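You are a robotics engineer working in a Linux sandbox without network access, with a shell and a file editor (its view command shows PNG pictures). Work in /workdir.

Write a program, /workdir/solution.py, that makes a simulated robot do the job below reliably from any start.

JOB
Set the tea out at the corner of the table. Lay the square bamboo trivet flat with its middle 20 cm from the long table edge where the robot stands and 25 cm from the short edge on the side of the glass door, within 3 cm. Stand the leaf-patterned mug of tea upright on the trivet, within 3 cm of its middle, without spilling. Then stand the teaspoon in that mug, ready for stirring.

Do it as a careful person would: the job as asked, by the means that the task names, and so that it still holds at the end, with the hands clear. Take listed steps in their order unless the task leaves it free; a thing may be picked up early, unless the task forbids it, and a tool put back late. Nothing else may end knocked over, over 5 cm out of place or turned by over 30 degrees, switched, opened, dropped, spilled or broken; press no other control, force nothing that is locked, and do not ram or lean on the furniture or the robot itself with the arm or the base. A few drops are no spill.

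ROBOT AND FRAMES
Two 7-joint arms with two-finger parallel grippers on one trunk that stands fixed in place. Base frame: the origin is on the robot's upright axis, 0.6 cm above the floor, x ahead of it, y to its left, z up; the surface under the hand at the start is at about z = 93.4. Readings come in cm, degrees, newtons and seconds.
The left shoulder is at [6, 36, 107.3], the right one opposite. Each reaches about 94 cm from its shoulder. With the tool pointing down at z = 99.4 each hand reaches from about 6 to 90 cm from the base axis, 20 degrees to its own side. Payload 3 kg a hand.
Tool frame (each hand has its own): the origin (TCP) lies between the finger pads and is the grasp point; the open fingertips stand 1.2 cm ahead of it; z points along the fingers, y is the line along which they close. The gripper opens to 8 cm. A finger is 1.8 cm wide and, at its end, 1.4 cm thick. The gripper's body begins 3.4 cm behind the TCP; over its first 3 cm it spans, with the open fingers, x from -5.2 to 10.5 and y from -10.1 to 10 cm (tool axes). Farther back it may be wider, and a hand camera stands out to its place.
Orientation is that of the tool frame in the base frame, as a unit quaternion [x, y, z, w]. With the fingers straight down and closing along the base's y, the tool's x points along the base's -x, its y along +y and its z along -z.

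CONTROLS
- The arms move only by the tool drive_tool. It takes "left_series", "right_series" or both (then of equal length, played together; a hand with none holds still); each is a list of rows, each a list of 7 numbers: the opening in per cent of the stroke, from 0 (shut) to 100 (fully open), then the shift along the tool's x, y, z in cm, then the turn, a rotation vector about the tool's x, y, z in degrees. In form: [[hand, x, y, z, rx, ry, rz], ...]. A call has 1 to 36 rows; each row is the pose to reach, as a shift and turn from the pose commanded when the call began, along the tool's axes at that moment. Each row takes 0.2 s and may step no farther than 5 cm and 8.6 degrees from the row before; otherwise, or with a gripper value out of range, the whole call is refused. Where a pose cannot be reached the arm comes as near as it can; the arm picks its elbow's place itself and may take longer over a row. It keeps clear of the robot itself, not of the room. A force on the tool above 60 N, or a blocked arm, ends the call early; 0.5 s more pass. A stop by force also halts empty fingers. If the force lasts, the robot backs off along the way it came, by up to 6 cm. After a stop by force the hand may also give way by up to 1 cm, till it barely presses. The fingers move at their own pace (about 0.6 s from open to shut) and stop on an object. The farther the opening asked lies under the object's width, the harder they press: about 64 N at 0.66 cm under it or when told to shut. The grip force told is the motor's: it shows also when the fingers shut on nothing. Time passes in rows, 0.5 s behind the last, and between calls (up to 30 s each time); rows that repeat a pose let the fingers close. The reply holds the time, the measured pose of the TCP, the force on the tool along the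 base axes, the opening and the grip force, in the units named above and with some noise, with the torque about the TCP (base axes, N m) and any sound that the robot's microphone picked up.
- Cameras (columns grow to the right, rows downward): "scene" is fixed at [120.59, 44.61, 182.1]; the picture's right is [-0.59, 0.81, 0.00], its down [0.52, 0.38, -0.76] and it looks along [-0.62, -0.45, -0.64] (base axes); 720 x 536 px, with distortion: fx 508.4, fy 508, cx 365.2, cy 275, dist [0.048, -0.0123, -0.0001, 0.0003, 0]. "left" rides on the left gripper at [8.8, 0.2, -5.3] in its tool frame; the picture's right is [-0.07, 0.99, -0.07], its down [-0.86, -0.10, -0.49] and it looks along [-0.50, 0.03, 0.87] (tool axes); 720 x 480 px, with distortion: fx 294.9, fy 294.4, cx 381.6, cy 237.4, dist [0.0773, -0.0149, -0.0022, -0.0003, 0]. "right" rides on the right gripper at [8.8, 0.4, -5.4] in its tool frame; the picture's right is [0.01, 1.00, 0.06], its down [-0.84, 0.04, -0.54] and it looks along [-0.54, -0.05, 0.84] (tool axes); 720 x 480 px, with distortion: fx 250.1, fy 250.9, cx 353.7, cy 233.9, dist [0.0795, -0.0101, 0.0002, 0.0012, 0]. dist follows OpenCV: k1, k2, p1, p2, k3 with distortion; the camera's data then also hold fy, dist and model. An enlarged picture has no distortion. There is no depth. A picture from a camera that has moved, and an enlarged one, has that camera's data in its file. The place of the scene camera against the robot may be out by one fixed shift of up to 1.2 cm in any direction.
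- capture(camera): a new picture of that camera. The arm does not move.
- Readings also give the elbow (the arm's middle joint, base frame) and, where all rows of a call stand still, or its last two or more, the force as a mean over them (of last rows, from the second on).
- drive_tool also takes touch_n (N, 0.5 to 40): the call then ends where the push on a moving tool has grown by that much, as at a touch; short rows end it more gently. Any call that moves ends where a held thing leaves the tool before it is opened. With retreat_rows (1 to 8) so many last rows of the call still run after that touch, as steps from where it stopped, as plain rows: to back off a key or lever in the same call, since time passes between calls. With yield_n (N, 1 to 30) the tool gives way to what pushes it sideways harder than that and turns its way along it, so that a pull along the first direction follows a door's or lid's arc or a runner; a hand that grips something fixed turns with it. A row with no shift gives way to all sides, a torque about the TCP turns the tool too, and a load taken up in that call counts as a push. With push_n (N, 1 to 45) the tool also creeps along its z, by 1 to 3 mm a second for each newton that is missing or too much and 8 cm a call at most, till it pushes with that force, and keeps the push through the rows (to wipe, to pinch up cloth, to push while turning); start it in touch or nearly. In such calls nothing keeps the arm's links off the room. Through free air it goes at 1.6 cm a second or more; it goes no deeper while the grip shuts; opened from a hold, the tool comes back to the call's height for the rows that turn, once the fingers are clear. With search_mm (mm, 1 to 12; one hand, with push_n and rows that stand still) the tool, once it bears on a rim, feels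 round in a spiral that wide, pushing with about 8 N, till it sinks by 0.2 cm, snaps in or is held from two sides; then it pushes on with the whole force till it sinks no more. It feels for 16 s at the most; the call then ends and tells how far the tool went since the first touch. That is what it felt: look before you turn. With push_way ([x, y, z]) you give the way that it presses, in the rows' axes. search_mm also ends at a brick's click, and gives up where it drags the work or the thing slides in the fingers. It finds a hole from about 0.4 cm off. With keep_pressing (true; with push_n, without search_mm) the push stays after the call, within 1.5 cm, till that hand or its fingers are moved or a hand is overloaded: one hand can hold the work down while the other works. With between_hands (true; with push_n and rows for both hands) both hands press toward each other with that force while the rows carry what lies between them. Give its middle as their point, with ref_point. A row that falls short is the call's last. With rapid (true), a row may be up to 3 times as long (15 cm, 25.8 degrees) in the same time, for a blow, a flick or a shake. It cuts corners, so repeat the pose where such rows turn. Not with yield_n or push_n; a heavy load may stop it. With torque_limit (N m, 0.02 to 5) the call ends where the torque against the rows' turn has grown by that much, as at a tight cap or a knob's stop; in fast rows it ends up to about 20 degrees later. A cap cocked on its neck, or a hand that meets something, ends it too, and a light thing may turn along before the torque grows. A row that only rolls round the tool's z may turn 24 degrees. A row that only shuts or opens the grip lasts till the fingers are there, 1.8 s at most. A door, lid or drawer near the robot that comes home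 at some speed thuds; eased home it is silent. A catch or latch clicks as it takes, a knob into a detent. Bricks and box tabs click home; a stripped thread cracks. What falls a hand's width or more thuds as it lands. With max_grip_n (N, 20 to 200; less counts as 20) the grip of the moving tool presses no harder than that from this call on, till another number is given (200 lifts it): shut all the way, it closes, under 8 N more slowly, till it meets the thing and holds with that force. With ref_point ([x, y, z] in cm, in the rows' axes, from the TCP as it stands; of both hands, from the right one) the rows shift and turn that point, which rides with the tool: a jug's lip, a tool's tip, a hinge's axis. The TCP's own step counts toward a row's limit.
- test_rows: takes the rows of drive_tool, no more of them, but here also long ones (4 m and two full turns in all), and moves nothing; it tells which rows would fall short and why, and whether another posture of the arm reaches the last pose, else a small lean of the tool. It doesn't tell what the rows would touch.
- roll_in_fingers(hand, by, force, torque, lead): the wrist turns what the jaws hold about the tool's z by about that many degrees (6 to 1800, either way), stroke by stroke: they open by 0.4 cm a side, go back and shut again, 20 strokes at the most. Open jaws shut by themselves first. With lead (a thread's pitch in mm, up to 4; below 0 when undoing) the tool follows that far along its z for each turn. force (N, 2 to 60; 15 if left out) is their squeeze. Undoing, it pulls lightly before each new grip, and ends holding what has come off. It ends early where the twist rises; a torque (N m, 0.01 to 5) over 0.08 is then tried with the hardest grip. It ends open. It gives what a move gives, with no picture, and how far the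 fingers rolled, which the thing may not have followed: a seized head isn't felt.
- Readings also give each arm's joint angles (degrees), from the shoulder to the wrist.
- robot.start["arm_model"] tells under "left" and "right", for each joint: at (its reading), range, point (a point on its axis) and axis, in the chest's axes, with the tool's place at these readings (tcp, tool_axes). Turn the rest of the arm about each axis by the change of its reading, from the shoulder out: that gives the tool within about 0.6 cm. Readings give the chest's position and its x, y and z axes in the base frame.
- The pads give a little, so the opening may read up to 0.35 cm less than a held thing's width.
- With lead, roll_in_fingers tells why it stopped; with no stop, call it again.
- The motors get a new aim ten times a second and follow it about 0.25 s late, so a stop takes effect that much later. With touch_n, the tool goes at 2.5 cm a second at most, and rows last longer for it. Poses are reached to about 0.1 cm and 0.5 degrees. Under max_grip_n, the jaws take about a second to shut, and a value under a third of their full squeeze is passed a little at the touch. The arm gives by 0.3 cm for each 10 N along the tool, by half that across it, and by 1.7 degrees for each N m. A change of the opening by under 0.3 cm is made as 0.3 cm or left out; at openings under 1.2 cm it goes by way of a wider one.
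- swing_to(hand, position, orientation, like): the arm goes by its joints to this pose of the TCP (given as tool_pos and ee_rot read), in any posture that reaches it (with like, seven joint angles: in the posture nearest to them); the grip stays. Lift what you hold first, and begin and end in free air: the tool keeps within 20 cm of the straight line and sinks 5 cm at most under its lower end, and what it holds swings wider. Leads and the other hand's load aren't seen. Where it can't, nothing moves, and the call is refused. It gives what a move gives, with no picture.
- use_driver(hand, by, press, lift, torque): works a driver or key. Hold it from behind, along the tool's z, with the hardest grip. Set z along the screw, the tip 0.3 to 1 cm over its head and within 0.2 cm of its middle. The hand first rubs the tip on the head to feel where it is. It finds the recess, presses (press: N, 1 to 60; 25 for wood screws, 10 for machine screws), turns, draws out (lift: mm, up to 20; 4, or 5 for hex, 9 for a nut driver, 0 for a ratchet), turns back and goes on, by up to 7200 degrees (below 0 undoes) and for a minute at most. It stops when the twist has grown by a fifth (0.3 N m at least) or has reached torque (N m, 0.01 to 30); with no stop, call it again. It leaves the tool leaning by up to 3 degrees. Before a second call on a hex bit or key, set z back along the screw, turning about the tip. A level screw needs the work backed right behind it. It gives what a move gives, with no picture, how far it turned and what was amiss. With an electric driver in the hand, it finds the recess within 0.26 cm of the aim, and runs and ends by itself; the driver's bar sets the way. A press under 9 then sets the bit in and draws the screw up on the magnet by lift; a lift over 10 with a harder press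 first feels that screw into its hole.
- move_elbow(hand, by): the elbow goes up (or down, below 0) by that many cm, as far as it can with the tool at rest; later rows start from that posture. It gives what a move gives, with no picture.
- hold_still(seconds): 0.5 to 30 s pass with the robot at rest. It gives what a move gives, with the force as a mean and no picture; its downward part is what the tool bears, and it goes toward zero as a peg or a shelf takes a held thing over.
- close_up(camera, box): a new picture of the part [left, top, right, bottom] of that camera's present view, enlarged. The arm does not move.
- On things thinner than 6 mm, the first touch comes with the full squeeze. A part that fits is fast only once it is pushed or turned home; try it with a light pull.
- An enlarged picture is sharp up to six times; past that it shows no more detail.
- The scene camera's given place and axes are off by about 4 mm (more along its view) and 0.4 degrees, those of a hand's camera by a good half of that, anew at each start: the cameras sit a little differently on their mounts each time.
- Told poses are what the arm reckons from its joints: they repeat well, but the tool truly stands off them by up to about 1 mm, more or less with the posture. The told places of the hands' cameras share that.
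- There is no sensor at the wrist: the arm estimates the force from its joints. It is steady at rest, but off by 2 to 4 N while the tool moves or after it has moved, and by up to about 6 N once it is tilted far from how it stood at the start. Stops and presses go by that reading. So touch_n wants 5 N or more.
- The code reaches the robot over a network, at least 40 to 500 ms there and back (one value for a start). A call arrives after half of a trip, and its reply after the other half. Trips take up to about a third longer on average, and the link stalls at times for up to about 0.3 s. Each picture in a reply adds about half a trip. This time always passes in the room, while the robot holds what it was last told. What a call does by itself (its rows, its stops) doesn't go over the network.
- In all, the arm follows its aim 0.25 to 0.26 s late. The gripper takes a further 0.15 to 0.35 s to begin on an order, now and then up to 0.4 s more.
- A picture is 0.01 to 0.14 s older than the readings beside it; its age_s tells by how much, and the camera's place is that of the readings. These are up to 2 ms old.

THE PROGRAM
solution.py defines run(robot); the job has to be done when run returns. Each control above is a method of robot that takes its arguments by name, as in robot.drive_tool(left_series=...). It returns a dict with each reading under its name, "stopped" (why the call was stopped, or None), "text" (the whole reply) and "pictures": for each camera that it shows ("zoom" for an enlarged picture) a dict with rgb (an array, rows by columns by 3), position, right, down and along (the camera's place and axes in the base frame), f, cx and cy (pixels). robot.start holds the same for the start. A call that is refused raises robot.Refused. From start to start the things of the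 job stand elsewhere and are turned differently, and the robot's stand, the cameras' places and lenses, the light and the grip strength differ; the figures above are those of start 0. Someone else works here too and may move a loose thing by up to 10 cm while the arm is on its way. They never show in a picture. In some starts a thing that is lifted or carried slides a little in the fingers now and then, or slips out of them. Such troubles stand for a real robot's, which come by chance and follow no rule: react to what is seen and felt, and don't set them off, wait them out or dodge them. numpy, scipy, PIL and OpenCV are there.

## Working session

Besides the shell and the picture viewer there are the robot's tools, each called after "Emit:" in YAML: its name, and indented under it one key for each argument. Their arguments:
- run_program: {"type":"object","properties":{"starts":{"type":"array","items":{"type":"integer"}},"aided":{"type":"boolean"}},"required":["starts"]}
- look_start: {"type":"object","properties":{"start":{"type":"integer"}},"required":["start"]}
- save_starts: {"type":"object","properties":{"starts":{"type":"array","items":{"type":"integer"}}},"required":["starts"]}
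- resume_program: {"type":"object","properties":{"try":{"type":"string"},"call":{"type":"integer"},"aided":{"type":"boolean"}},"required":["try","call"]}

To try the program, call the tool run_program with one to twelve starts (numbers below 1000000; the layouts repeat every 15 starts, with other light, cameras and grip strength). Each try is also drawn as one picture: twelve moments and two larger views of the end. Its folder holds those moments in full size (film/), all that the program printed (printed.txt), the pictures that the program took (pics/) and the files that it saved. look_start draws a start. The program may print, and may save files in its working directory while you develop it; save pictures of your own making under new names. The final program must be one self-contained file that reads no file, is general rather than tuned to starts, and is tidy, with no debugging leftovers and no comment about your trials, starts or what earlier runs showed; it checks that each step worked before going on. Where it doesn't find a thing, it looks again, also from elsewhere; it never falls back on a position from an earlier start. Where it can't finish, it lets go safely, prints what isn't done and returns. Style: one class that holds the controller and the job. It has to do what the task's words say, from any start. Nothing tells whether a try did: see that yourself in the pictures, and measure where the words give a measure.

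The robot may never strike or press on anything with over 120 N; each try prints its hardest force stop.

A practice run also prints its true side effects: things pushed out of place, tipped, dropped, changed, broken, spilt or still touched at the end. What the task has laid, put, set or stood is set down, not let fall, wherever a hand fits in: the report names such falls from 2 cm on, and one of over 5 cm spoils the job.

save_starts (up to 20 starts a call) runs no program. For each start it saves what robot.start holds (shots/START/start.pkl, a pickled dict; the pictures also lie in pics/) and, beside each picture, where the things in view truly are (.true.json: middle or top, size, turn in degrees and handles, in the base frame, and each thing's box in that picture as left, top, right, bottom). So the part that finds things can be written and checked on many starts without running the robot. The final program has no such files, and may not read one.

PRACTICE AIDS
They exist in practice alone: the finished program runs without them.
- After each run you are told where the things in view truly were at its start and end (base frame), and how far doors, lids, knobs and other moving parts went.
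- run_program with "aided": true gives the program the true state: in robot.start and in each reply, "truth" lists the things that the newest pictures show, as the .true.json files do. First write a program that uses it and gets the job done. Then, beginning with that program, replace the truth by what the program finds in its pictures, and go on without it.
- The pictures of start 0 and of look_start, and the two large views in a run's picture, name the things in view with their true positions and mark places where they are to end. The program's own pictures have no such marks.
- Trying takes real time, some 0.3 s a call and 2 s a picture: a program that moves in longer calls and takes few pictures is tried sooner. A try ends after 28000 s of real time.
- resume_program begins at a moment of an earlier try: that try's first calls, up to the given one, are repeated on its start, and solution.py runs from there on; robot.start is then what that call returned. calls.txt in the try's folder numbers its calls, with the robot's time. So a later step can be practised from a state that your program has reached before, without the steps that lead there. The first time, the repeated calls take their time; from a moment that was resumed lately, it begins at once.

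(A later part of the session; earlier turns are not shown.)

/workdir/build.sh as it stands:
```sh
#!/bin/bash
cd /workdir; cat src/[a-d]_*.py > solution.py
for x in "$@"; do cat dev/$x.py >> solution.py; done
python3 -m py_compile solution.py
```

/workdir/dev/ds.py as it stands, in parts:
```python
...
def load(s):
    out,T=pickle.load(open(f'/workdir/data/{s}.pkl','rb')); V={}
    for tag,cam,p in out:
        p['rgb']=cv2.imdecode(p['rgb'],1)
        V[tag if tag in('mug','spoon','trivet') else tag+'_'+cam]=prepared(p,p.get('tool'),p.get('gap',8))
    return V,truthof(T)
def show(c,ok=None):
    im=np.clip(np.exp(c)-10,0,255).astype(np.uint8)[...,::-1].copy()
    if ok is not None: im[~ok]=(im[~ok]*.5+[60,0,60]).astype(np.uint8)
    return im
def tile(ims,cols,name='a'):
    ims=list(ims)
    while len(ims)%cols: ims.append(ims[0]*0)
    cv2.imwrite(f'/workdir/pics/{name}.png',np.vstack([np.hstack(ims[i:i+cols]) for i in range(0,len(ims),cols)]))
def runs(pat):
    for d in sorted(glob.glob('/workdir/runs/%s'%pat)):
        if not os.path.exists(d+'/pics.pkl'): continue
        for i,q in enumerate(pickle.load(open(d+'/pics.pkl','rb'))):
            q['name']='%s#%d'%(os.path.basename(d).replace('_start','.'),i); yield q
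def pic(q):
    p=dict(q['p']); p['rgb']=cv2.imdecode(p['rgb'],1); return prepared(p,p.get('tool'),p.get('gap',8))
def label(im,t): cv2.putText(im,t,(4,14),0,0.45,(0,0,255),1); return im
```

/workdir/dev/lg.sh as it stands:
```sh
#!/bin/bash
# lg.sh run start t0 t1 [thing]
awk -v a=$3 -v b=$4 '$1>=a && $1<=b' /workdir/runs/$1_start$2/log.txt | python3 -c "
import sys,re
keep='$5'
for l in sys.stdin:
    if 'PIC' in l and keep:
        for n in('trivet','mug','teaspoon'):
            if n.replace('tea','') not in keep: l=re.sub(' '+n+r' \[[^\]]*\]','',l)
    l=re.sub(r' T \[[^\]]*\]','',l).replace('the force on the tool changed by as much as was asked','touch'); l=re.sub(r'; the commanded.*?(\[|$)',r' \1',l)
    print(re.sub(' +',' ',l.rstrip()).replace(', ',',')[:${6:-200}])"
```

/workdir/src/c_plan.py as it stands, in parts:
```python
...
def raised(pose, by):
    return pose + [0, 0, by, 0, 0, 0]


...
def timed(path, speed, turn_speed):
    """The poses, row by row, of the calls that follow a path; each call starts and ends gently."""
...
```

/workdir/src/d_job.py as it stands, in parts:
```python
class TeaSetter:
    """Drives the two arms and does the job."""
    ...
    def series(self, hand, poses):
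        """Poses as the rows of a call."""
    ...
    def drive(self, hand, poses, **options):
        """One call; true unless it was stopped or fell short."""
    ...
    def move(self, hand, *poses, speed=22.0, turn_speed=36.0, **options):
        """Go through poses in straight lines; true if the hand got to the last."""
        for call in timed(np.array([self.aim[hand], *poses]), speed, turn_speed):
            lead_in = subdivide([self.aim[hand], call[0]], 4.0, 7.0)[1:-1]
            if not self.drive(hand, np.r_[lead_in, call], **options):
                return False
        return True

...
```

```bash
cd /workdir && python3 dev/ev.py 012 | cut -c1-600; dev/lg.sh 012 31 30 75 trivet 220
```

```text
30 slide_trivet MOVED(trivet@80.8 MOVED(trivet@103.8 MOVED(trivet@126.5 MOVED(trivet@149.2 MOVED(trivet@172.1 MOVED(trivet@194.8 MOVED(trivet@217.5 MOVED(trivet@240.2 MOVED(trivet@262.9 MOVED(trivet@285.8 MOVED(trivet@308.6 MOVED(trivet@332.9 MOVED(trivet@356.1
31 MOVED(trivet@51.4 slide_trivet MOVED(trivet@65.5 slide_trivet MOVED(trivet@79.6 slide_trivet MOVED(trivet@93.7 slide_trivet MOVED(trivet@107.9 slide_trivet MOVED(trivet@122.1 slide_trivet MOVED(trivet@136.2 slide_trivet MOVED(trivet@150.2 slide_trivet MOVED(trivet@164.3 slide_trivet MOVED(trivet@178.2 slide_trivet MOVED(trivet@192.1 slide_trivet MOVED(trivet@206.2 slide_trivet MOVED(trivet@220.5 slide_trivet MOVED(trivet@234.7 slide_trivet
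32 [52.8 t hand): the force on the tool passed its limit at 60 N (the reading] slide_trivet {53.7 ['stops so far: 1, the hardest at 60 N']} {56.3 ['stops so far: 1, the hardest at 60 N']} {58.4 ['stops so far: 1, the hardest at 60 N']} {60.3 ['stops so far: 1, the hardest at 60 N']} {62.7 ['stops so far: 1, the hardest at 60 N']} {64.1 ['stops so far: 1, the hardest at 60 N']} {65.6 ['stops so far: 1, the hardest at 60 N']} {69.4 ['stops so far: 1, the hardest at 60 N']} {73.2 ['stops so far: 1, the hardest at 60 N']} slide_trivet {74.8 ['stops so far: 1, the hardest at 60 N']} {79.0 ['stops s
33 MOVED(trivet@54.2 slide_trivet MOVED(trivet@68.6 slide_trivet MOVED(trivet@83.1 slide_trivet MOVED(trivet@97.7 slide_trivet MOVED(trivet@112.0 slide_trivet MOVED(trivet@126.5 slide_trivet MOVED(trivet@141.1 slide_trivet MOVED(trivet@155.3 slide_trivet MOVED(trivet@169.7 slide_trivet MOVED(trivet@184.0 slide_trivet MOVED(trivet@198.5 slide_trivet MOVED(trivet@212.7 slide_trivet MOVED(trivet@227.4 slide_trivet MOVED(trivet@242.1 slide_trivet
34 MOVED(trivet@51.7 slide_trivet MOVED(trivet@65.8 slide_trivet MOVED(trivet@80.2 slide_trivet MOVED(trivet@94.2 slide_trivet MOVED(trivet@108.8 slide_trivet MOVED(trivet@122.8 slide_trivet MOVED(trivet@136.9 slide_trivet MOVED(trivet@151.1 slide_trivet MOVED(trivet@165.5 slide_trivet MOVED(trivet@179.8 slide_trivet MOVED(trivet@194.0 slide_trivet MOVED(trivet@208.3 slide_trivet MOVED(trivet@222.2 slide_trivet MOVED(trivet@236.3 slide_trivet
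35 MISS@63.0 shift_spoon [94.1 ht hand): the held thing left the tool; the commanded pose is now th] shift_spoon shift_spoon slide_trivet carry_mug [243.8 ht hand): the held thing left the tool; the commanded pose is now th] dip:True
36 slide_trivet carry_mug carry_mug dip:True
37 [55.6 ht hand): the held thing left the tool; the commanded pose is now th] MISS@60.9 shift_spoon shift_spoon slide_trivet MOVED(trivet@150.7 MOVED(trivet@173.8 MOVED(trivet@196.8 MOVED(trivet@219.9 MOVED(trivet@243.1 MOVED(trivet@266.4 MOVED(trivet@289.5 MOVED(trivet@312.8 MOVED(trivet@335.9 MOVED(trivet@359.1 MOVED(trivet@382.2
 33.0 #12 drive r [43.8,-11.43,95.71] F [-0.9,-1.9,-0.1] gap 0.9 0.0 ['touch_n'] STOP stopped in row 3 (right hand): touch
 34.5 feel (right,[ 43.87 -11.49 90.6 180. 0. 0. ]) -> True
 34.5 touch_table () -> None
 34.5 find_corner -> None
 34.5 find_corner -> [ 21.13 -31.57 -2.34]
 34.5 find_corner -> None
 34.5 find_corner -> None
 34.5 survey () -> None
 34.5 #13 drive r [36.04,-48.11,127.88] F [-0.6,-0.9,-1.2] gap 0.9 0.1
 38.6 #14 drive l [61.2,14.33,119.28] F [-0.6,2.7,0.6] gap 8.0 0.0
 41.8 #15 PIC4 left close_views trivet [54.9,15.9,94.9,36.0,0.0,94.5,95.3]
 41.8 find_trivet -> (0.94,[55. 15.6 35. ])
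 41.8 plan_slide (arr(60,2)) -> (left,arr(60,6))
 41.8 #17 drive l [54.9,15.61,110.49] F [1.0,0.0,0.8] gap 8.0 0.1
 44.9 #18 PIC5 left still_there trivet [54.9,15.9,94.9,36.0,0.0,94.5,95.3]
 44.9 find_trivet -> (0.93,[55. 15.6 35. ])
 44.9 still_there (trivet,left) -> True
 44.9 #19 drive l [54.96,15.55,98.52] F [0.0,-0.3,0.4] gap 8.0 0.0
 47.2 #20 drive l [54.92,15.57,96.53] F [0.4,0.4,2.0] gap 8.0 0.2 ['touch_n'] STOP stopped in row 10 (left hand): touch
 49.8 #21 drive l [55.0,15.53,96.54] F [0.1,-0.3,0.6] gap 8.0 0.0 ['touch_n'] STOP stopped in row 4 (left hand): touch
 51.4 feel (left,[ 55. 15.6 95.91 157.4 0. 0. ]) -> True
 51.4 #22 PIC6 left still_there trivet [55.0,15.9,94.9,36.0,0.0,94.5,95.3]
 51.4 find_trivet -> (0.58,[55. 15.9 40. ])
 51.4 still_there (trivet,left) -> False
 51.4 #23 drive l [54.95,15.53,100.5] F [0.8,0.2,0.9] gap 8.0 0.0
 53.6 slide_trivet (arr(60,2)) -> None
 53.6 #24 drive l [60.92,13.14,119.36] F [-0.9,0.1,1.9] gap 8.0 0.1
 56.2 #25 PIC7 left close_views trivet [55.0,15.9,94.9,36.0,0.0,94.5,95.3]
 56.2 find_trivet -> (0.95,[55. 15.6 35. ])
 56.2 plan_slide (arr(60,2)) -> (left,arr(60,6))
 56.2 #27 drive l [54.9,15.65,110.5] F [0.2,-0.2,1.4] gap 8.0 0.0
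 59.2 #28 PIC8 left still_there trivet [55.0,15.9,94.9,36.0,0.0,94.5,95.3]
 59.2 find_trivet -> (0.93,[55. 15.6 35. ])
 59.2 still_there (trivet,left) -> True
 59.2 #29 drive l [55.01,15.57,98.53] F [-1.1,0.0,0.9] gap 8.0 0.1
 61.4 #30 drive l [55.0,15.59,96.55] F [-1.0,1.5,1.1] gap 8.0 0.0 ['touch_n'] STOP stopped in row 10 (left hand): touch
 64.0 #31 drive l [55.0,15.58,96.55] F [-1.0,1.3,1.2] gap 8.0 0.1 ['touch_n'] STOP stopped in row 4 (left hand): touch
 65.5 feel (left,[ 55. 15.6 95.91 157.4 0. 0. ]) -> True
 65.5 #32 PIC9 left still_there trivet [55.0,15.9,94.9,36.0,0.0,94.5,95.3]
 65.5 find_trivet -> (0.58,[55. 15.9 40. ])
 65.5 still_there (trivet,left) -> False
 65.5 #33 drive l [54.95,15.58,100.56] F [0.6,1.2,-0.2] gap 8.0 0.1
 67.7 slide_trivet (arr(60,2)) -> None
 67.7 #34 drive l [60.95,13.18,119.26] F [-0.9,1.9,1.9] gap 8.0 0.1
 70.2 #35 PIC10 left close_views trivet [55.0,15.9,94.9,36.0,0.0,94.5,95.3]
 70.2 find_trivet -> (0.95,[55. 15.6 35. ])
 70.2 plan_slide (arr(60,2)) -> (left,arr(60,6))
 70.2 #37 drive l [54.96,15.63,110.47] F [-0.1,-0.4,1.0] gap 8.0 0.0
 73.2 #38 PIC11 left still_there trivet [55.0,15.9,94.9,36.0,0.0,94.5,95.3]
 73.2 find_trivet -> (0.93,[55. 15.6 35. ])
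 73.2 still_there (trivet,left) -> True
 73.2 #39 drive l [55.0,15.64,98.54] F [0.3,0.2,0.9] gap 8.0 0.1
```

```bash
cd /workdir && dev/lg.sh 012 30 55 104 trivet 200; dev/lg.sh 012 32 44 56 trivet 240; cat > dev/v1.py <<'E'
from ds import *
ims=[]
seen=set()
for q in runs('012_*'):
    if q['who'][-1]=='still_there' and 'slide_trivet' in q['who'] and q['tools'][q['cam']][2]<q['table']+4:
        n=q['name'].split('#')[0]
        if n in seen: continue
        seen.add(n)
        p=pic(q); im=show(p['log'],p['usable']>0)
        ims.append(label(cv2.resize(im,None,fx=.6,fy=.6),q['name']))
tile(ims,3)
E
cd dev && python3 v1.py
```

```text
 58.2 #27 drive l [40.59,-21.93,99.05] F [1.3,-1.3,-2.1] gap 7.99 0.1
 59.8 slide_trivet (arr(68,2)) -> None
 59.8 #28 drive l [36.14,48.0,127.99] F [0.1,0.1,-1.6] gap 7.99 0.0
 64.7 #29 drive r [46.68,-19.42,118.15] F [-1.4,-0.4,-0.5] gap 7.99 0.1
 67.3 #30 PIC7 right close_views trivet [40.7,-21.4,93.8,-72.0,0.0,93.4,94.2]
 67.3 find_trivet -> (0.95,[ 40.75 -21.35 15. ])
 67.3 #31 drive r [35.98,-48.07,128.01] F [0.2,1.3,-1.2] gap 7.99 0.1
 70.3 plan_slide ([[ 40.75 -21.35]
 70.3 #33 drive l [40.78,-21.38,109.39] F [-1.3,-1.8,1.9] gap 7.99 0.0
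 74.9 #34 PIC8 left still_there trivet [40.7,-21.4,93.8,-72.0,0.0,93.4,94.2]
 74.9 find_trivet -> (0.90,[ 40.45 -21.35 15. ])
 74.9 still_there (trivet,left) -> True
 74.9 #35 drive l [40.75,-21.38,97.38] F [-0.1,0.2,1.1] gap 7.99 0.1
 76.8 #36 drive l [40.81,-21.37,95.43] F [-0.2,-2.0,0.8] gap 7.99 0.1 ['touch_n'] STOP stopped in row 10 (left hand): touch
 79.4 #37 drive l [40.78,-21.37,95.42] F [0.2,-1.4,1.1] gap 7.99 0.2 ['touch_n'] STOP stopped in row 4 (left hand): touch
 80.8 feel (left,[ 40.75 -21.35 94.86 121.21 0. 0. ]) -> True
 80.8 #38 PIC9 left still_there trivet [40.7,-21.4,93.8,-72.0,0.0,93.4,94.2]
 80.8 find_trivet -> (0.51,[ 40.15 -21.35 15. ])
 80.8 still_there (trivet,left) -> False
 80.8 #39 drive l [40.72,-21.43,99.39] F [-1.1,0.0,-0.8] gap 7.99 0.1
 82.7 slide_trivet ([[ 40.75 -21.35]
 82.7 #40 drive l [36.23,47.94,128.22] F [0.4,-1.2,0.4] gap 7.99 0.1
 87.7 #41 drive r [46.37,-18.77,118.18] F [-0.3,-0.3,-2.1] gap 7.99 0.1
 90.2 #42 PIC10 right close_views trivet [40.7,-21.4,93.8,-72.0,0.0,93.4,94.2]
 90.2 find_trivet -> (0.95,[ 40.75 -21.35 15. ])
 90.2 #43 drive r [35.9,-48.02,128.01] F [-0.9,0.8,0.4] gap 7.99 0.0
 93.2 plan_slide ([[ 40.75 -21.35]
 93.2 #45 drive l [40.66,-21.4,109.35] F [0.0,-0.8,1.7] gap 7.99 0.1
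 97.9 #46 PIC11 left still_there trivet [40.7,-21.4,93.8,-72.0,0.0,93.4,94.2]
 97.9 find_trivet -> (0.90,[ 40.45 -21.35 15. ])
 97.9 still_there (trivet,left) -> True
 97.9 #47 drive l [40.69,-21.36,97.38] F [-0.8,-1.2,1.6] gap 7.99 0.1
 99.7 #48 drive l [40.69,-21.32,95.42] F [-2.1,1.0,0.9] gap 7.99 0.0 ['touch_n'] STOP stopped in row 10 (left hand): touch
 102.3 #49 drive l [40.74,-21.36,95.42] F [-1.1,1.3,0.3] gap 7.99 0.0 ['touch_n'] STOP stopped in row 4 (left hand): touch
 103.8 feel (left,[ 40.75 -21.35 94.86 121.21 0. 0. ]) -> True
 103.8 #50 PIC12 left still_there trivet [40.7,-21.4,93.8,-72.0,0.0,93.4,94.2]
 103.8 find_trivet -> (0.52,[ 40.15 -21.05 15. ])
 103.8 still_there (trivet,left) -> False
 103.8 #51 drive l [40.74,-21.32,99.4] F [-0.7,-1.3,-1.4] gap 7.99 0.0
 45.4 #21 drive l [41.13,43.48,95.26] F [-0.7,0.2,0.3] gap 7.98 0.0 ['touch_n'] STOP stopped in row 10 (left hand): touch
 48.0 #22 drive l [41.13,43.48,95.26] F [-1.0,0.4,0.1] gap 8.01 0.1 ['touch_n'] STOP stopped in row 4 (left hand): touch
 49.3 feel (left,[ 41.2 43.5 94.7 192.03 0. 0. ]) -> True
 49.3 #23 PIC6 left still_there trivet [41.0,43.5,93.6,-3.0,0.0,93.2,94.0]
 49.3 find_trivet -> (0.71,[40.6 43.5 85. ])
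 49.3 still_there (trivet,left) -> True
 49.3 #24 drive l [41.13,43.48,95.25] F [-5.1,0.0,12.8] gap 8.01 0.1 ['push_n','push_way']
 50.8 #25 drive l [37.84,36.93,95.25] F [1.6,5.8,11.0] gap 7.95 0.1 ['push_n','push_way']
 52.8 #26 drive l [37.79,36.92,95.26] F [-0.6,-0.4,0.9] gap 8.01 0.1 STOP stopped in row 2 (left hand): the force on the tool passed its limit at 60 N (the readings are from after the ['stops so far: 1,the hardest at 60 N']
 53.7 slide_trivet (arr(53,2)) -> None
 53.7 #27 drive l [43.59,37.01,118.16] F [-0.1,1.1,-0.7] gap 8.01 0.1 ['stops so far: 1,the hardest at 60 N']
```

View /workdir/pics/a.png

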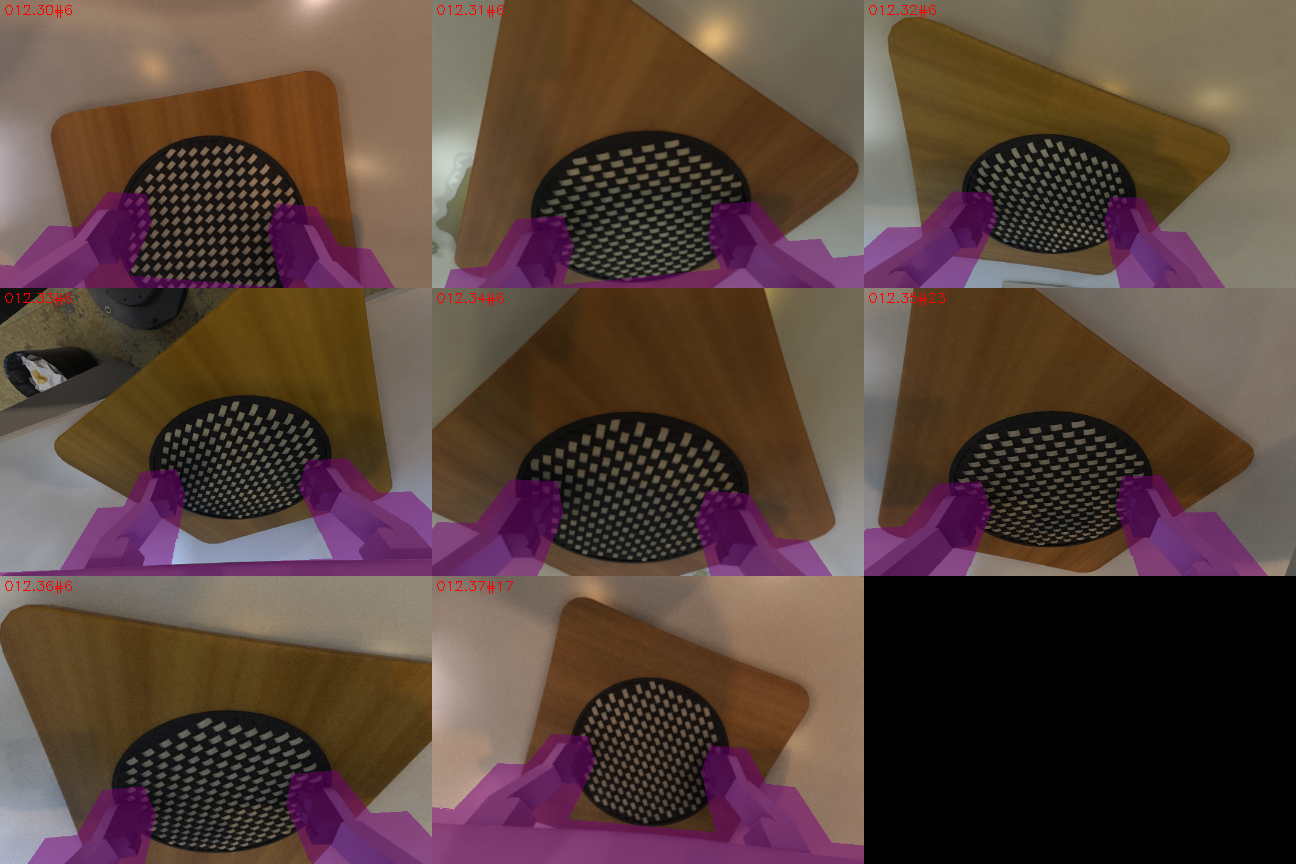

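```bash
cd /workdir && grep -n "plan_slide" runs/012_start32/log.txt | head; sed -n 18,32p runs/012_start32/calls.txt | cut -c1-400; python3 - <<'E'
import pickle
A=pickle.load(open('/workdir/runs/012_start32/arm.pkl','rb'))
for a in A:
    if 17<=a[0]<=38: print(a[0],a[1],a[2],a[3],'elb',a[4],a[5])
E
ls runs/012_start32 runs/012_start32/film
```

```text
42:  41.3 plan_slide (arr(53, 2)) -> (left, arr(9, 6))
61:  56.3 plan_slide (arr(46, 2)) -> (left, arr(46, 6))
18 43.6 s drive_tool
19 43.7 s capture
20 45.4 s drive_tool
21 48.0 s drive_tool
22 49.3 s drive_tool
23 49.4 s capture
24 50.8 s drive_tool
25 52.8 s drive_tool
26 53.7 s drive_tool
27 56.3 s drive_tool
28 56.4 s capture
29 56.8 s test_rows
30 58.4 s drive_tool
31 58.5 s capture
32 60.3 s drive_tool
18 left [41.13, 43.48, 109.28] [-0.105, 0.994, 0.0, -0.002] elb [-5.6, 37.0, 137.8] [-1.5, -35.3, -9.4, 148.5, -5.9, 66.7, 5.3]
20 left [41.16, 43.52, 97.31] [-0.105, 0.994, 0.0, -0.002] elb [-0.11, 37.39, 139.38] [-1.8, -25.1, -11.0, 159.8, -6.5, 45.3, 4.9]
21 left [41.13, 43.48, 95.26] [-0.105, 0.994, 0.0, -0.002] elb [1.5, 37.49, 139.59] [-1.7, -22.2, -11.3, 161.1, -6.5, 41.1, 4.8]
22 left [41.13, 43.48, 95.26] [-0.105, 0.994, 0.0, -0.002] elb [1.5, 37.49, 139.59] [-1.7, -22.3, -11.3, 161.1, -6.4, 41.1, 4.8]
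24 left [41.13, 43.48, 95.25] [-0.105, 0.994, 0.0, 0.001] elb [1.5, 37.49, 139.59] [-1.8, -22.3, -11.3, 161.2, -6.5, 40.8, 4.8]
25 left [37.84, 36.93, 95.25] [-0.106, 0.994, 0.0, 0.003] elb [-3.01, 37.08, 138.68] [2.4, -30.7, -4.8, 168.2, -3.7, 42.2, 13.2]
26 left [37.79, 36.92, 95.26] [-0.105, 0.994, 0.0, 0.001] elb [-3.11, 37.11, 138.69] [2.4, -30.8, -4.9, 168.2, -3.7, 42.5, 13.1]
27 left [43.59, 37.01, 118.16] [-0.017, 0.985, 0.0, -0.172] elb [3.12, 37.09, 139.79] [5.5, -19.9, -6.0, 120.7, -1.5, 98.9, 2.2]
30 left [37.68, 37.18, 109.57] [-0.016, 0.976, -0.004, -0.217] elb [-0.12, 37.4, 139.39] [4.8, -25.5, -6.2, 138.2, -1.8, 92.2, 2.1]
32 left [37.78, 37.17, 97.57] [-0.016, 0.976, -0.004, -0.217] elb [4.69, 37.1, 139.89] [4.6, -17.0, -6.7, 149.4, -1.7, 72.6, 1.4]
33 left [37.72, 37.16, 95.52] [-0.017, 0.976, -0.005, -0.216] elb [5.91, 37.01, 139.9] [4.6, -14.8, -6.8, 150.8, -1.6, 68.9, 1.3]
34 left [37.72, 37.16, 95.52] [-0.017, 0.976, -0.005, -0.216] elb [5.91, 37.01, 139.9] [4.6, -14.8, -6.8, 150.8, -1.6, 68.9, 1.4]
36 left [37.72, 37.16, 95.5] [-0.017, 0.976, -0.004, -0.216] elb [5.99, 37.0, 139.91] [4.6, -14.7, -6.8, 150.8, -1.6, 68.8, 1.4]
37 left [35.46, 16.54, 95.51] [-0.022, 0.977, -0.005, -0.214] elb [7.4, 34.21, 139.89] [19.1, -11.0, 8.6, 147.3, 15.0, 66.1, 21.1]
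38 left [42.63, -2.06, 95.52] [-0.019, 0.976, -0.004, -0.217] elb [19.5, 26.98, 135.59] [26.1, 15.5, 15.4, 115.2, 14.0, 69.0, 36.5]
runs/012_start32:
arm.pkl
calls.txt
film
film.png
log.txt
pics
pics.pkl
printed.txt
solution.py

runs/012_start32/film:
00_0s.png
01_33s.png
02_45s.png
03_63s.png
04_82s.png
05_104s.png
06_117s.png
07_141s.png
08_167s.png
09_197s.png
10_222s.png
11_236s.png
```

```bash
cd /workdir && cat > dev/x_stop.py <<'E'


def run(robot):
    j=TeaSetter(robot)
    print(robot.start['text'][:900])
    pose=raised(j.aim['left'],4)
    rows=list(timed(np.array([j.aim['left'],pose]),8.0,36.0))[0]
    print(robot.test_rows(**j.series('left',rows))['text'])
    for p in rows:
        j.drive('left',[p])
        r=j.state
        print(r['left_tool_pos'],r['left_elbow'],r['left_joint angles'],r['left_force'],r['stopped'])
E
./build.sh x_stop; python3 - <<'E'
import pickle
s=pickle.load(open('/workdir/shots/0/start.pkl','rb'))
for j in s['arm_model']['left']['joints'] if 'joints' in s['arm_model']['left'] else s['arm_model']['left']: print(j)
E
```

```text
at
range
point
axis
slides
tcp
tool_axes
```

Emit:
resume_program:
  try: "012_start32"
  call: 25

```text
start 32: the program ran to its end; ended at 57 s after 6 calls; force stops 0; side effects: none; picture: runs/013_start32/film.png
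truly, at the start (base frame, cm): bamboo trivet middle [41.0, 43.5, 93.6], turned -3.0 degrees; table's near right corner top [36.2, 2.2, 93.2], turned -83.0 degrees; leaf-patterned mug middle [87.1, -16.1, 98.2], turned -81.0 degrees; bamboo trivet top [41.0, 43.5, 94.0], turned -1.0 degrees; teaspoon middle [60.2, 1.9, 93.9], turned -125.0 degrees; leaf mug top [87.4, -17.8, 93.8], turned -81.0 degrees; paper napkin middle [65.5, 47.3, 93.3], its own corners [[53.9, 53.6, 93.4], [53.9, 41.1, 93.3], [77.1, 41.1, 93.3], [77.1, 53.6, 93.3]], 100% lying open
truly, at the end (base frame, cm): bamboo trivet middle [37.7, 37.0, 93.6], turned -3.0 degrees; table's near right corner top [36.2, 2.2, 93.2], turned -83.0 degrees; leaf-patterned mug middle [87.1, -16.1, 98.2], turned -81.0 degrees; bamboo trivet top [37.7, 37.0, 94.0], turned -1.0 degrees; teaspoon middle [60.2, 1.9, 93.9], turned -125.0 degrees; leaf mug top [87.4, -17.8, 93.8], turned -81.0 degrees; paper napkin middle [65.5, 47.3, 93.3], its own corners [[53.9, 53.6, 93.4], [53.9, 41.1, 93.3], [77.1, 41.1, 93.3], [77.1, 53.6, 93.3]], 100% lying open
clock: 52.8
left_tool_pos: [37.85, 36.96, 95.26]
left_ee_rot: [-0.106, 0.994, 0.0, 0.003]
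left_force: [1.6, 5.8, 11.0]
left_wrist_torque: [0.05, 0.03, 0.19]
left_finger_gap: 7.95
left_grasp_force: 0.1
left_joint angles: [2.4, -30.7, -4.8, 168.2, -3.7, 42.2, 13.2]
left_elbow: [-3.01, 37.08, 138.71]
right_tool_pos: [35.98, -48.05, 127.98]
right_ee_rot: [0.001, 0.996, 0.0, -0.088]
right_force: [0.1, 0.8, 0.0]
right_wrist_torque: [-0.06, 0.01, 0.02]
right_finger_gap: 1.01
right_grasp_force: 0.1
right_joint angles: [5.6, -35.4, -16.4, 118.0, -11.1, 106.1, -9.2]
right_elbow: [-5.6, -39.51, 137.61]
left joints allow a turn about the tool's z of: [260.0, -150.0]
chest position: [-0.01, -0.01, 107.31]
chest axes: [[1.0, 0.0, 0.0001], [0.0, 1.0, 0.0], [-0.0001, 0.0, 1.0]]
every row is in reach
[37.73, 36.84, 95.27] [-3.09, 37.1, 138.61] [2.5, -30.9, -4.8, 168.3, -3.6, 42.6, 13.2] [1.0, 1.9, 2.4] None
[37.73, 36.96, 96.41] [-4.3, 37.01, 138.32] [2.2, -33.1, -4.5, 167.8, -3.9, 44.7, 13.3] [-0.3, 0.3, -1.2] None
[37.78, 36.98, 97.89] [-5.4, 37.11, 137.89] [2.3, -35.2, -4.7, 166.8, -3.5, 47.6, 12.9] [-0.5, -0.1, -1.2] None
[37.81, 36.97, 98.8] [-5.99, 37.11, 137.6] [2.3, -36.3, -4.6, 166.0, -3.4, 49.5, 12.9] [0.0, 0.8, -1.2] None
[37.82, 36.93, 99.2] [-6.2, 37.1, 137.61] [2.2, -36.5, -4.2, 165.5, -3.6, 50.6, 13.3] [-0.5, 1.5, -1.0] None
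```

```bash
cd /workdir && cat > dev/x_stop.py <<'E'


def run(robot):
    print(robot.start['stopped'])
    print([l for l in robot.start['text'].split('\n') if not l.startswith(('right','chest'))])
    j=TeaSetter(robot)
    j.move('left',raised(j.aim['left'],4),speed=8.0)
    r=j.state
    print(r['left_tool_pos'],r['left_elbow'],r['left_joint angles'],r['left_force'],r['stopped'])
E
./build.sh x_stop; python3 - <<'E'
import pickle
s=pickle.load(open('/workdir/shots/0/start.pkl','rb'))
print(s['arm_model']['left']['range'])
E
```

```text
[[-164.0, 164.0], [-99.0, 99.0], [-164.0, 164.0], [6.0, 174.0], [-164.0, 164.0], [-33.0, 179.0], [-209.0, 119.0]]
```

Emit:
resume_program:
  try: "012_start32"
  call: 26

```text
start 32: the program ran to its end; ended at 55 s after 1 calls; force stops 1, the hardest at 60 N; side effects: none; picture: runs/014_start32/film.png
truly, at the start (base frame, cm): bamboo trivet middle [41.0, 43.5, 93.6], turned -3.0 degrees; table's near right corner top [36.2, 2.2, 93.2], turned -83.0 degrees; leaf-patterned mug middle [87.1, -16.1, 98.2], turned -81.0 degrees; bamboo trivet top [41.0, 43.5, 94.0], turned -1.0 degrees; teaspoon middle [60.2, 1.9, 93.9], turned -125.0 degrees; leaf mug top [87.4, -17.8, 93.8], turned -81.0 degrees; paper napkin middle [65.5, 47.3, 93.3], its own corners [[53.9, 53.6, 93.4], [53.9, 41.1, 93.3], [77.1, 41.1, 93.3], [77.1, 53.6, 93.3]], 100% lying open
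truly, at the end (base frame, cm): bamboo trivet middle [37.7, 37.0, 93.6], turned -3.0 degrees; table's near right corner top [36.2, 2.2, 93.2], turned -83.0 degrees; leaf-patterned mug middle [87.1, -16.1, 98.2], turned -81.0 degrees; bamboo trivet top [37.7, 37.0, 94.0], turned -1.0 degrees; teaspoon middle [60.2, 1.9, 93.9], turned -125.0 degrees; leaf mug top [87.4, -17.8, 93.8], turned -81.0 degrees; paper napkin middle [65.5, 47.3, 93.3], its own corners [[53.9, 53.6, 93.4], [53.9, 41.1, 93.3], [77.1, 41.1, 93.3], [77.1, 53.6, 93.3]], 100% lying open
stopped in row 2 (left hand): the force on the tool passed its limit at 60 N (the readings are from after the stop); the commanded pose is now the measured one
['clock: 53.7', 'left_tool_pos: [37.8, 36.95, 95.27]', 'left_ee_rot: [-0.105, 0.994, 0.0, 0.001]', 'left_force: [-0.6, -0.4, 0.9]', 'left_wrist_torque: [0.01, -0.1, 0.12]', 'left_finger_gap: 8.01', 'left_grasp_force: 0.1', 'left_joint angles: [2.4, -30.8, -4.9, 168.2, -3.7, 42.5, 13.1]', 'left_elbow: [-3.11, 37.08, 138.71]', "left joints allow a turn about the tool's z of: [260.0, -150.0]", 'stops so far: 1, the hardest at 60 N', 'stopped in row 2 (left hand): the force on the tool passed its limit at 60 N (the readings are from after the stop); the commanded pose is now the measured one']
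[37.77, 36.92, 99.3] [-6.2, 37.1, 137.61] [2.3, -36.5, -4.4, 165.3, -3.4, 51.1, 13.1] [-0.9, 0.2, -1.3] None
```

```bash
cd /workdir && cat > dev/x_stop.py <<'E'


def run(robot):
    def s(r): print(r['clock'],r['left_tool_pos'],r['left_elbow'],r['left_joint angles'],r['left_force'],r['left_finger_gap'],r['stopped'])
    s(robot.drive_tool(left_series=[[100,0,0,-z,0,0,0] for z in (0.44,1.33,2.67,3.56,4)]))
E
./build.sh x_stop
```

```text
(no output)
```

Emit:
resume_program:
  try: "012_start32"
  call: 25

```text
start 32: the program ran to its end; ended at 54 s after 1 calls; force stops 1, the hardest at 60 N; side effects: trivet is still touched; picture: runs/015_start32/film.png
truly, at the start (base frame, cm): bamboo trivet middle [41.0, 43.5, 93.6], turned -3.0 degrees; table's near right corner top [36.2, 2.2, 93.2], turned -83.0 degrees; leaf-patterned mug middle [87.1, -16.1, 98.2], turned -81.0 degrees; bamboo trivet top [41.0, 43.5, 94.0], turned -1.0 degrees; teaspoon middle [60.2, 1.9, 93.9], turned -125.0 degrees; leaf mug top [87.4, -17.8, 93.8], turned -81.0 degrees; paper napkin middle [65.5, 47.3, 93.3], its own corners [[53.9, 53.6, 93.4], [53.9, 41.1, 93.3], [77.1, 41.1, 93.3], [77.1, 53.6, 93.3]], 100% lying open
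truly, at the end (base frame, cm): bamboo trivet middle [37.7, 37.0, 93.6], turned -3.0 degrees; table's near right corner top [36.2, 2.2, 93.2], turned -83.0 degrees; leaf-patterned mug middle [87.1, -16.1, 98.2], turned -81.0 degrees; bamboo trivet top [37.7, 37.0, 94.0], turned -1.0 degrees; teaspoon middle [60.2, 1.9, 93.9], turned -125.0 degrees; leaf mug top [87.4, -17.8, 93.8], turned -81.0 degrees; paper napkin middle [65.5, 47.3, 93.3], its own corners [[53.9, 53.6, 93.4], [53.9, 41.1, 93.3], [77.1, 41.1, 93.3], [77.1, 53.6, 93.3]], 100% lying open
53.7 [37.8, 36.95, 95.27] [-3.1, 37.1, 138.71] [2.4, -30.8, -4.9, 168.2, -3.7, 42.5, 13.1] [-0.6, -0.4, 0.9] 8.01 stopped in row 2 (left hand): the force on the tool passed its limit at 60 N (the readings are from after the stop); the commanded pose is now the measured one
```

```bash
cd /workdir && cat > dev/x_stop.py <<'E'


def run(robot):
    def s(t,r): print(t,r['clock'],r['left_tool_pos'],r['left_joint angles'],r['left_force'],r['left_finger_gap'],(r['stopped'] or '')[:70])
    def rows(zs,x=0): return [[100,x*z,0,z,0,0,0] for z in zs]
    s('zero',robot.drive_tool(left_series=rows([0,0])))
    s('up',robot.drive_tool(left_series=rows([-0.44,-1.33,-2.67,-3.56,-4])))
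    for k in range(4):
        s('down',robot.drive_tool(left_series=rows([1,2,3,4,5]),touch_n=7))
        s('push',robot.drive_tool(left_series=rows([0,0,0]),push_n=12,push_way=[0,0,1]))
        if k>0:
            sg=(-1)**k
            s('slide',robot.drive_tool(left_series=[[100,sg*d*.5,-sg*d,0,0,0,0] for d in (0.5,1.5,3,4.5,5.5,6)],push_n=12,push_way=[0,0,1]))
        s('up',robot.drive_tool(left_series=rows([-0.44,-1.33,-2.67,-3.56,-4])))
E
./build.sh x_stop
```

```text
(no output)
```

Emit:
resume_program:
  try: "012_start32"
  call: 25

```text
start 32: the program ran to its end; ended at 82 s after 17 calls; force stops 0; side effects: none; picture: runs/016_start32/film.png
truly, at the start (base frame, cm): bamboo trivet middle [41.0, 43.5, 93.6], turned -3.0 degrees; table's near right corner top [36.2, 2.2, 93.2], turned -83.0 degrees; leaf-patterned mug middle [87.1, -16.1, 98.2], turned -81.0 degrees; bamboo trivet top [41.0, 43.5, 94.0], turned -1.0 degrees; teaspoon middle [60.2, 1.9, 93.9], turned -125.0 degrees; leaf mug top [87.4, -17.8, 93.8], turned -81.0 degrees; paper napkin middle [65.5, 47.3, 93.3], its own corners [[53.9, 53.6, 93.4], [53.9, 41.1, 93.3], [77.1, 41.1, 93.3], [77.1, 53.6, 93.3]], 100% lying open
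truly, at the end (base frame, cm): bamboo trivet middle [39.7, 43.3, 93.6], turned -3.0 degrees; table's near right corner top [36.2, 2.2, 93.2], turned -83.0 degrees; leaf-patterned mug middle [87.1, -16.1, 98.2], turned -81.0 degrees; bamboo trivet top [39.7, 43.3, 94.0], turned -1.0 degrees; teaspoon middle [60.2, 1.9, 93.9], turned -125.0 degrees; leaf mug top [87.4, -17.8, 93.8], turned -81.0 degrees; paper napkin middle [65.5, 47.3, 93.3], its own corners [[53.9, 53.6, 93.4], [53.9, 41.1, 93.3], [77.1, 41.1, 93.3], [77.1, 53.6, 93.3]], 100% lying open
zero 53.8 [37.85, 36.95, 95.26] [2.4, -30.7, -4.8, 168.2, -3.7, 42.2, 13.2] [1.5, 5.8, 11.0] 7.95 
up 55.4 [37.62, 36.82, 98.72] [2.4, -36.2, -4.4, 165.9, -3.4, 50.2, 13.2] [-0.5, 0.1, -1.2] 8.01 
down 57.9 [37.62, 36.83, 95.27] [2.4, -31.1, -4.6, 168.4, -3.5, 42.7, 13.1] [-1.1, 2.2, 1.5] 8.01 stopped in row 5 (left hand): the force on the tool changed by as much
push 59.0 [37.62, 36.82, 95.26] [2.4, -31.1, -4.5, 168.4, -3.5, 42.6, 13.1] [-4.0, 1.9, 11.1] 8.01 
up 60.6 [37.63, 36.84, 98.79] [2.3, -36.2, -4.2, 165.8, -3.2, 50.3, 13.1] [-1.2, 0.8, -1.4] 8.01 
down 63.1 [37.66, 36.81, 95.25] [2.2, -31.0, -4.4, 168.3, -3.3, 42.7, 13.0] [-0.7, 0.6, 1.4] 8.01 stopped in row 5 (left hand): the force on the tool changed by as much
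push 64.3 [37.66, 36.81, 95.24] [2.2, -31.0, -4.4, 168.3, -3.3, 42.6, 13.0] [-4.5, 0.6, 11.1] 8.01 
slide 66.2 [39.38, 43.22, 95.26] [-3.0, -25.9, -10.4, 164.3, -6.8, 41.3, 4.7] [-2.7, -3.9, 11.0] 7.9 
up 67.7 [39.32, 43.36, 98.8] [-3.3, -31.0, -9.8, 161.9, -6.7, 48.7, 4.7] [-0.9, 1.4, -0.8] 8.01 
down 70.1 [39.38, 43.34, 95.25] [-3.3, -25.9, -10.3, 164.2, -6.8, 41.4, 4.5] [-1.1, 2.5, 0.1] 8.01 stopped in row 5 (left hand): the force on the tool changed by as much
push 71.3 [39.38, 43.33, 95.24] [-3.3, -25.8, -10.4, 164.2, -6.8, 41.3, 4.5] [-5.3, 2.1, 12.7] 8.01 
slide 73.1 [37.83, 36.99, 95.24] [1.6, -30.8, -4.1, 168.3, -3.2, 42.2, 12.6] [0.7, 7.8, 11.6] 7.95 
up 74.7 [37.62, 36.85, 98.71] [1.8, -36.2, -3.7, 166.0, -2.8, 50.0, 12.6] [-0.8, 1.0, -1.5] 8.01 
down 77.1 [37.61, 36.84, 95.26] [1.7, -31.2, -3.8, 168.5, -2.9, 42.6, 12.6] [0.2, 1.2, 0.9] 7.98 stopped in row 5 (left hand): the force on the tool changed by as much
push 78.3 [37.61, 36.84, 95.25] [1.7, -31.1, -3.8, 168.5, -3.0, 42.5, 12.6] [-4.0, 1.3, 13.6] 8.01 
slide 80.1 [39.45, 43.19, 95.24] [-3.5, -25.8, -9.8, 164.2, -6.4, 41.2, 4.5] [-1.4, -4.0, 12.6] 7.9 
up 81.7 [39.29, 43.32, 98.75] [-3.8, -30.9, -9.3, 162.0, -6.3, 48.6, 4.4] [-1.3, 1.4, -0.8] 8.01
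```

```bash
cd /workdir && dev/lg.sh 012 35 56 66 spoon 200;  dev/lg.sh 012 35 86 98 spoon 200; dev/lg.sh 012 35 232 262 spoon 200; grep -h "find_standing\|find_sag" runs/012_start3[256]/log.txt
```

```text
 56.9 feel (right,[ 36.68 -3.6 94.77 188.54 0. 0. ]) -> False
 56.9 #24 drive r [36.75,-3.58,94.85] F [-1.7,-0.4,4.6] gap 0.0 27.8
 58.6 #25 PIC7 right pick_spoon teaspoon [38.2,-10.9,94.3,-171.0,13.0,93.3,95.4]
 58.6 #26 drive r [36.74,-3.56,94.85] F [-2.1,0.4,3.6] gap 2.59 0.0
 61.0 #27 drive r [36.77,-3.59,100.83] F [-1.0,-1.2,-0.3] gap 2.59 0.0
 63.0 pick_spoon (right,(-2.00,0,0)) -> None
 63.0 #28 drive r [38.94,0.91,113.64] F [-0.8,-1.4,-0.1] gap 7.98 0.0
 87.8 #42 drive r [39.89,-10.49,94.86] F [-2.5,-3.0,4.5] gap 3.36 0.1 ['touch_n']
 90.2 feel (right,[ 39.95 -10.48 94.77 191.23 0. 0. ]) -> False
 90.2 #43 drive r [39.92,-10.51,94.86] F [0.2,-3.9,5.1] gap 0.59 35.8 HELD teaspoon [1.7 0.1 0.6] tilt 13 foot -0.4
 92.2 #44 PIC13 right pick_spoon teaspoon [38.2,-10.8,94.3,-171.0,13.0,93.3,95.4]
 92.2 #45 drive r [39.93,-10.54,96.26] F [-1.0,-1.2,0.7] gap 0.59 35.9 HELD teaspoon [1.7 0.1 0.6] tilt 13 foot 1.0
 94.1 pick_spoon (right,(-2.00,0,0)) -> [ 39.92 -10.5 94.83 191.24 0.03 -0. ]
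 94.1 #46 drive r [40.01,-10.51,111.26] F [0.9,-0.6,0.8] gap 0.0 28.0 STOP stopped in row 7 (right hand): the held thing left the tool
 96.3 #47 drive r [40.01,-10.51,111.27] F [0.0,-2.1,1.1] gap 2.59 0.0
 233.6 #123 drive r [65.93,-25.17,95.13] F [0.6,-1.1,0.6] gap 3.39 0.1 ['touch_n']
 235.9 feel (right,[ 65.9 -25.2 95.07 249.48 35. 0. ]) -> False
 235.9 #124 drive r [65.93,-25.17,95.14] F [0.6,-1.2,0.6] gap 0.94 36.3 HELD teaspoon [ 3.9 -0. 3.6] tilt 176 foot -0.4
 237.7 #125 PIC35 right pick_spoon teaspoon [64.1,-30.1,94.4,-110.0,176.0,93.3,95.5]
 237.7 #126 drive r [65.94,-25.18,96.58] F [-0.6,-1.0,0.6] gap 0.94 36.6 HELD teaspoon [3.9 0. 3.6] tilt 176 foot 1.0
 239.7 pick_spoon (right,(-4.90,0,35.00)) -> [ 65.92 -25.18 95.11 249.54 35.03 0.03]
 239.7 #127 drive r [62.96,-33.26,108.91] F [-1.2,-0.4,2.3] gap 0.94 36.0 HELD teaspoon [3.9 0.1 3.6] tilt 106 foot 3.1
 243.8 #128 drive r [61.51,-33.13,118.87] F [-0.1,-1.8,3.8] gap 0.0 27.7 STOP stopped in row 7 (right hand): the held thing left the tool
 245.9 #129 drive r [61.52,-33.13,118.88] F [-0.3,-2.0,3.4] gap 2.59 0.1
 247.7 #130 drive r [61.48,-33.17,124.9] F [-1.1,-2.9,3.6] gap 2.59 0.0
 249.7 dip_spoon (right,0) -> True
 249.7 #131 drive r [46.54,-25.74,117.69] F [-0.3,-1.9,0.0] gap 8.01 0.1
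 253.2 #132 PIC36 right close_views teaspoon [63.6,-25.5,94.3,-128.0,0.0,93.6,95.0]
 253.2 find_mug -> (0.98,[ 40.23 -27.36 1. ])
 253.2 find_handle -> 92
 253.2 #133 drive r [46.56,-25.74,117.68] F [0.3,-1.5,-0.1] gap 8.01 0.1
 255.1 #134 PIC37 right close_views teaspoon [63.6,-25.5,94.3,-128.0,0.0,93.6,95.0]
 255.1 find_standing_spoon -> 0.51
 255.1 stand_spoon () -> None
 255.1 #135 drive r [46.15,-25.28,118.44] F [-0.6,-1.8,0.3] gap 8.01 0.0
 256.9 #136 PIC38 right close_views teaspoon [63.6,-25.5,94.3,-128.0,0.0,93.6,95.0]
 256.9 find_trivet -> (0.83,[ 40.2 -26.97 35. ])
 256.9 check_places () -> None
 256.9 #137 drive r [35.95,-48.01,127.97] F [0.3,-0.1,0.5] gap 8.01 0.1
 260.0 table 93.67 goal [ 40.25 -26.88]
 260.0 #138 PIC39 scene end teaspoon [63.6,-25.5,94.3,-128.0,0.0,93.6,95.0]
 135.3 find_sag  -> (-0.00, 0.06)
 136.8 find_sag  -> (-0.00, 0.06)
 141.8 find_sag  -> (1.01, 1.00)
 158.7 find_sag  -> (0.00, 0.07)
 160.2 find_sag  -> (0.00, 0.08)
 165.1 find_sag  -> (0.27, 0.29)
 168.9 find_sag  -> (0.27, 0.28)
 230.8 find_standing_spoon  -> 0.81
 198.4 find_sag  -> (-0.00, 0.04)
 203.9 find_sag  -> (0.00, 0.05)
 208.6 find_sag  -> (-0.00, 0.05)
 255.1 find_standing_spoon  -> 0.51
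  92.4 find_sag  -> (0.00, 0.02)
  94.8 find_sag  -> (0.00, 0.03)
  99.8 find_sag  -> (0.96, 1.18)
 122.6 find_sag  -> (-0.00, 0.03)
 124.9 find_sag  -> (-0.00, 0.03)
 129.2 find_sag  -> (0.00, 0.04)
 205.2 find_standing_spoon  -> 0.77
```

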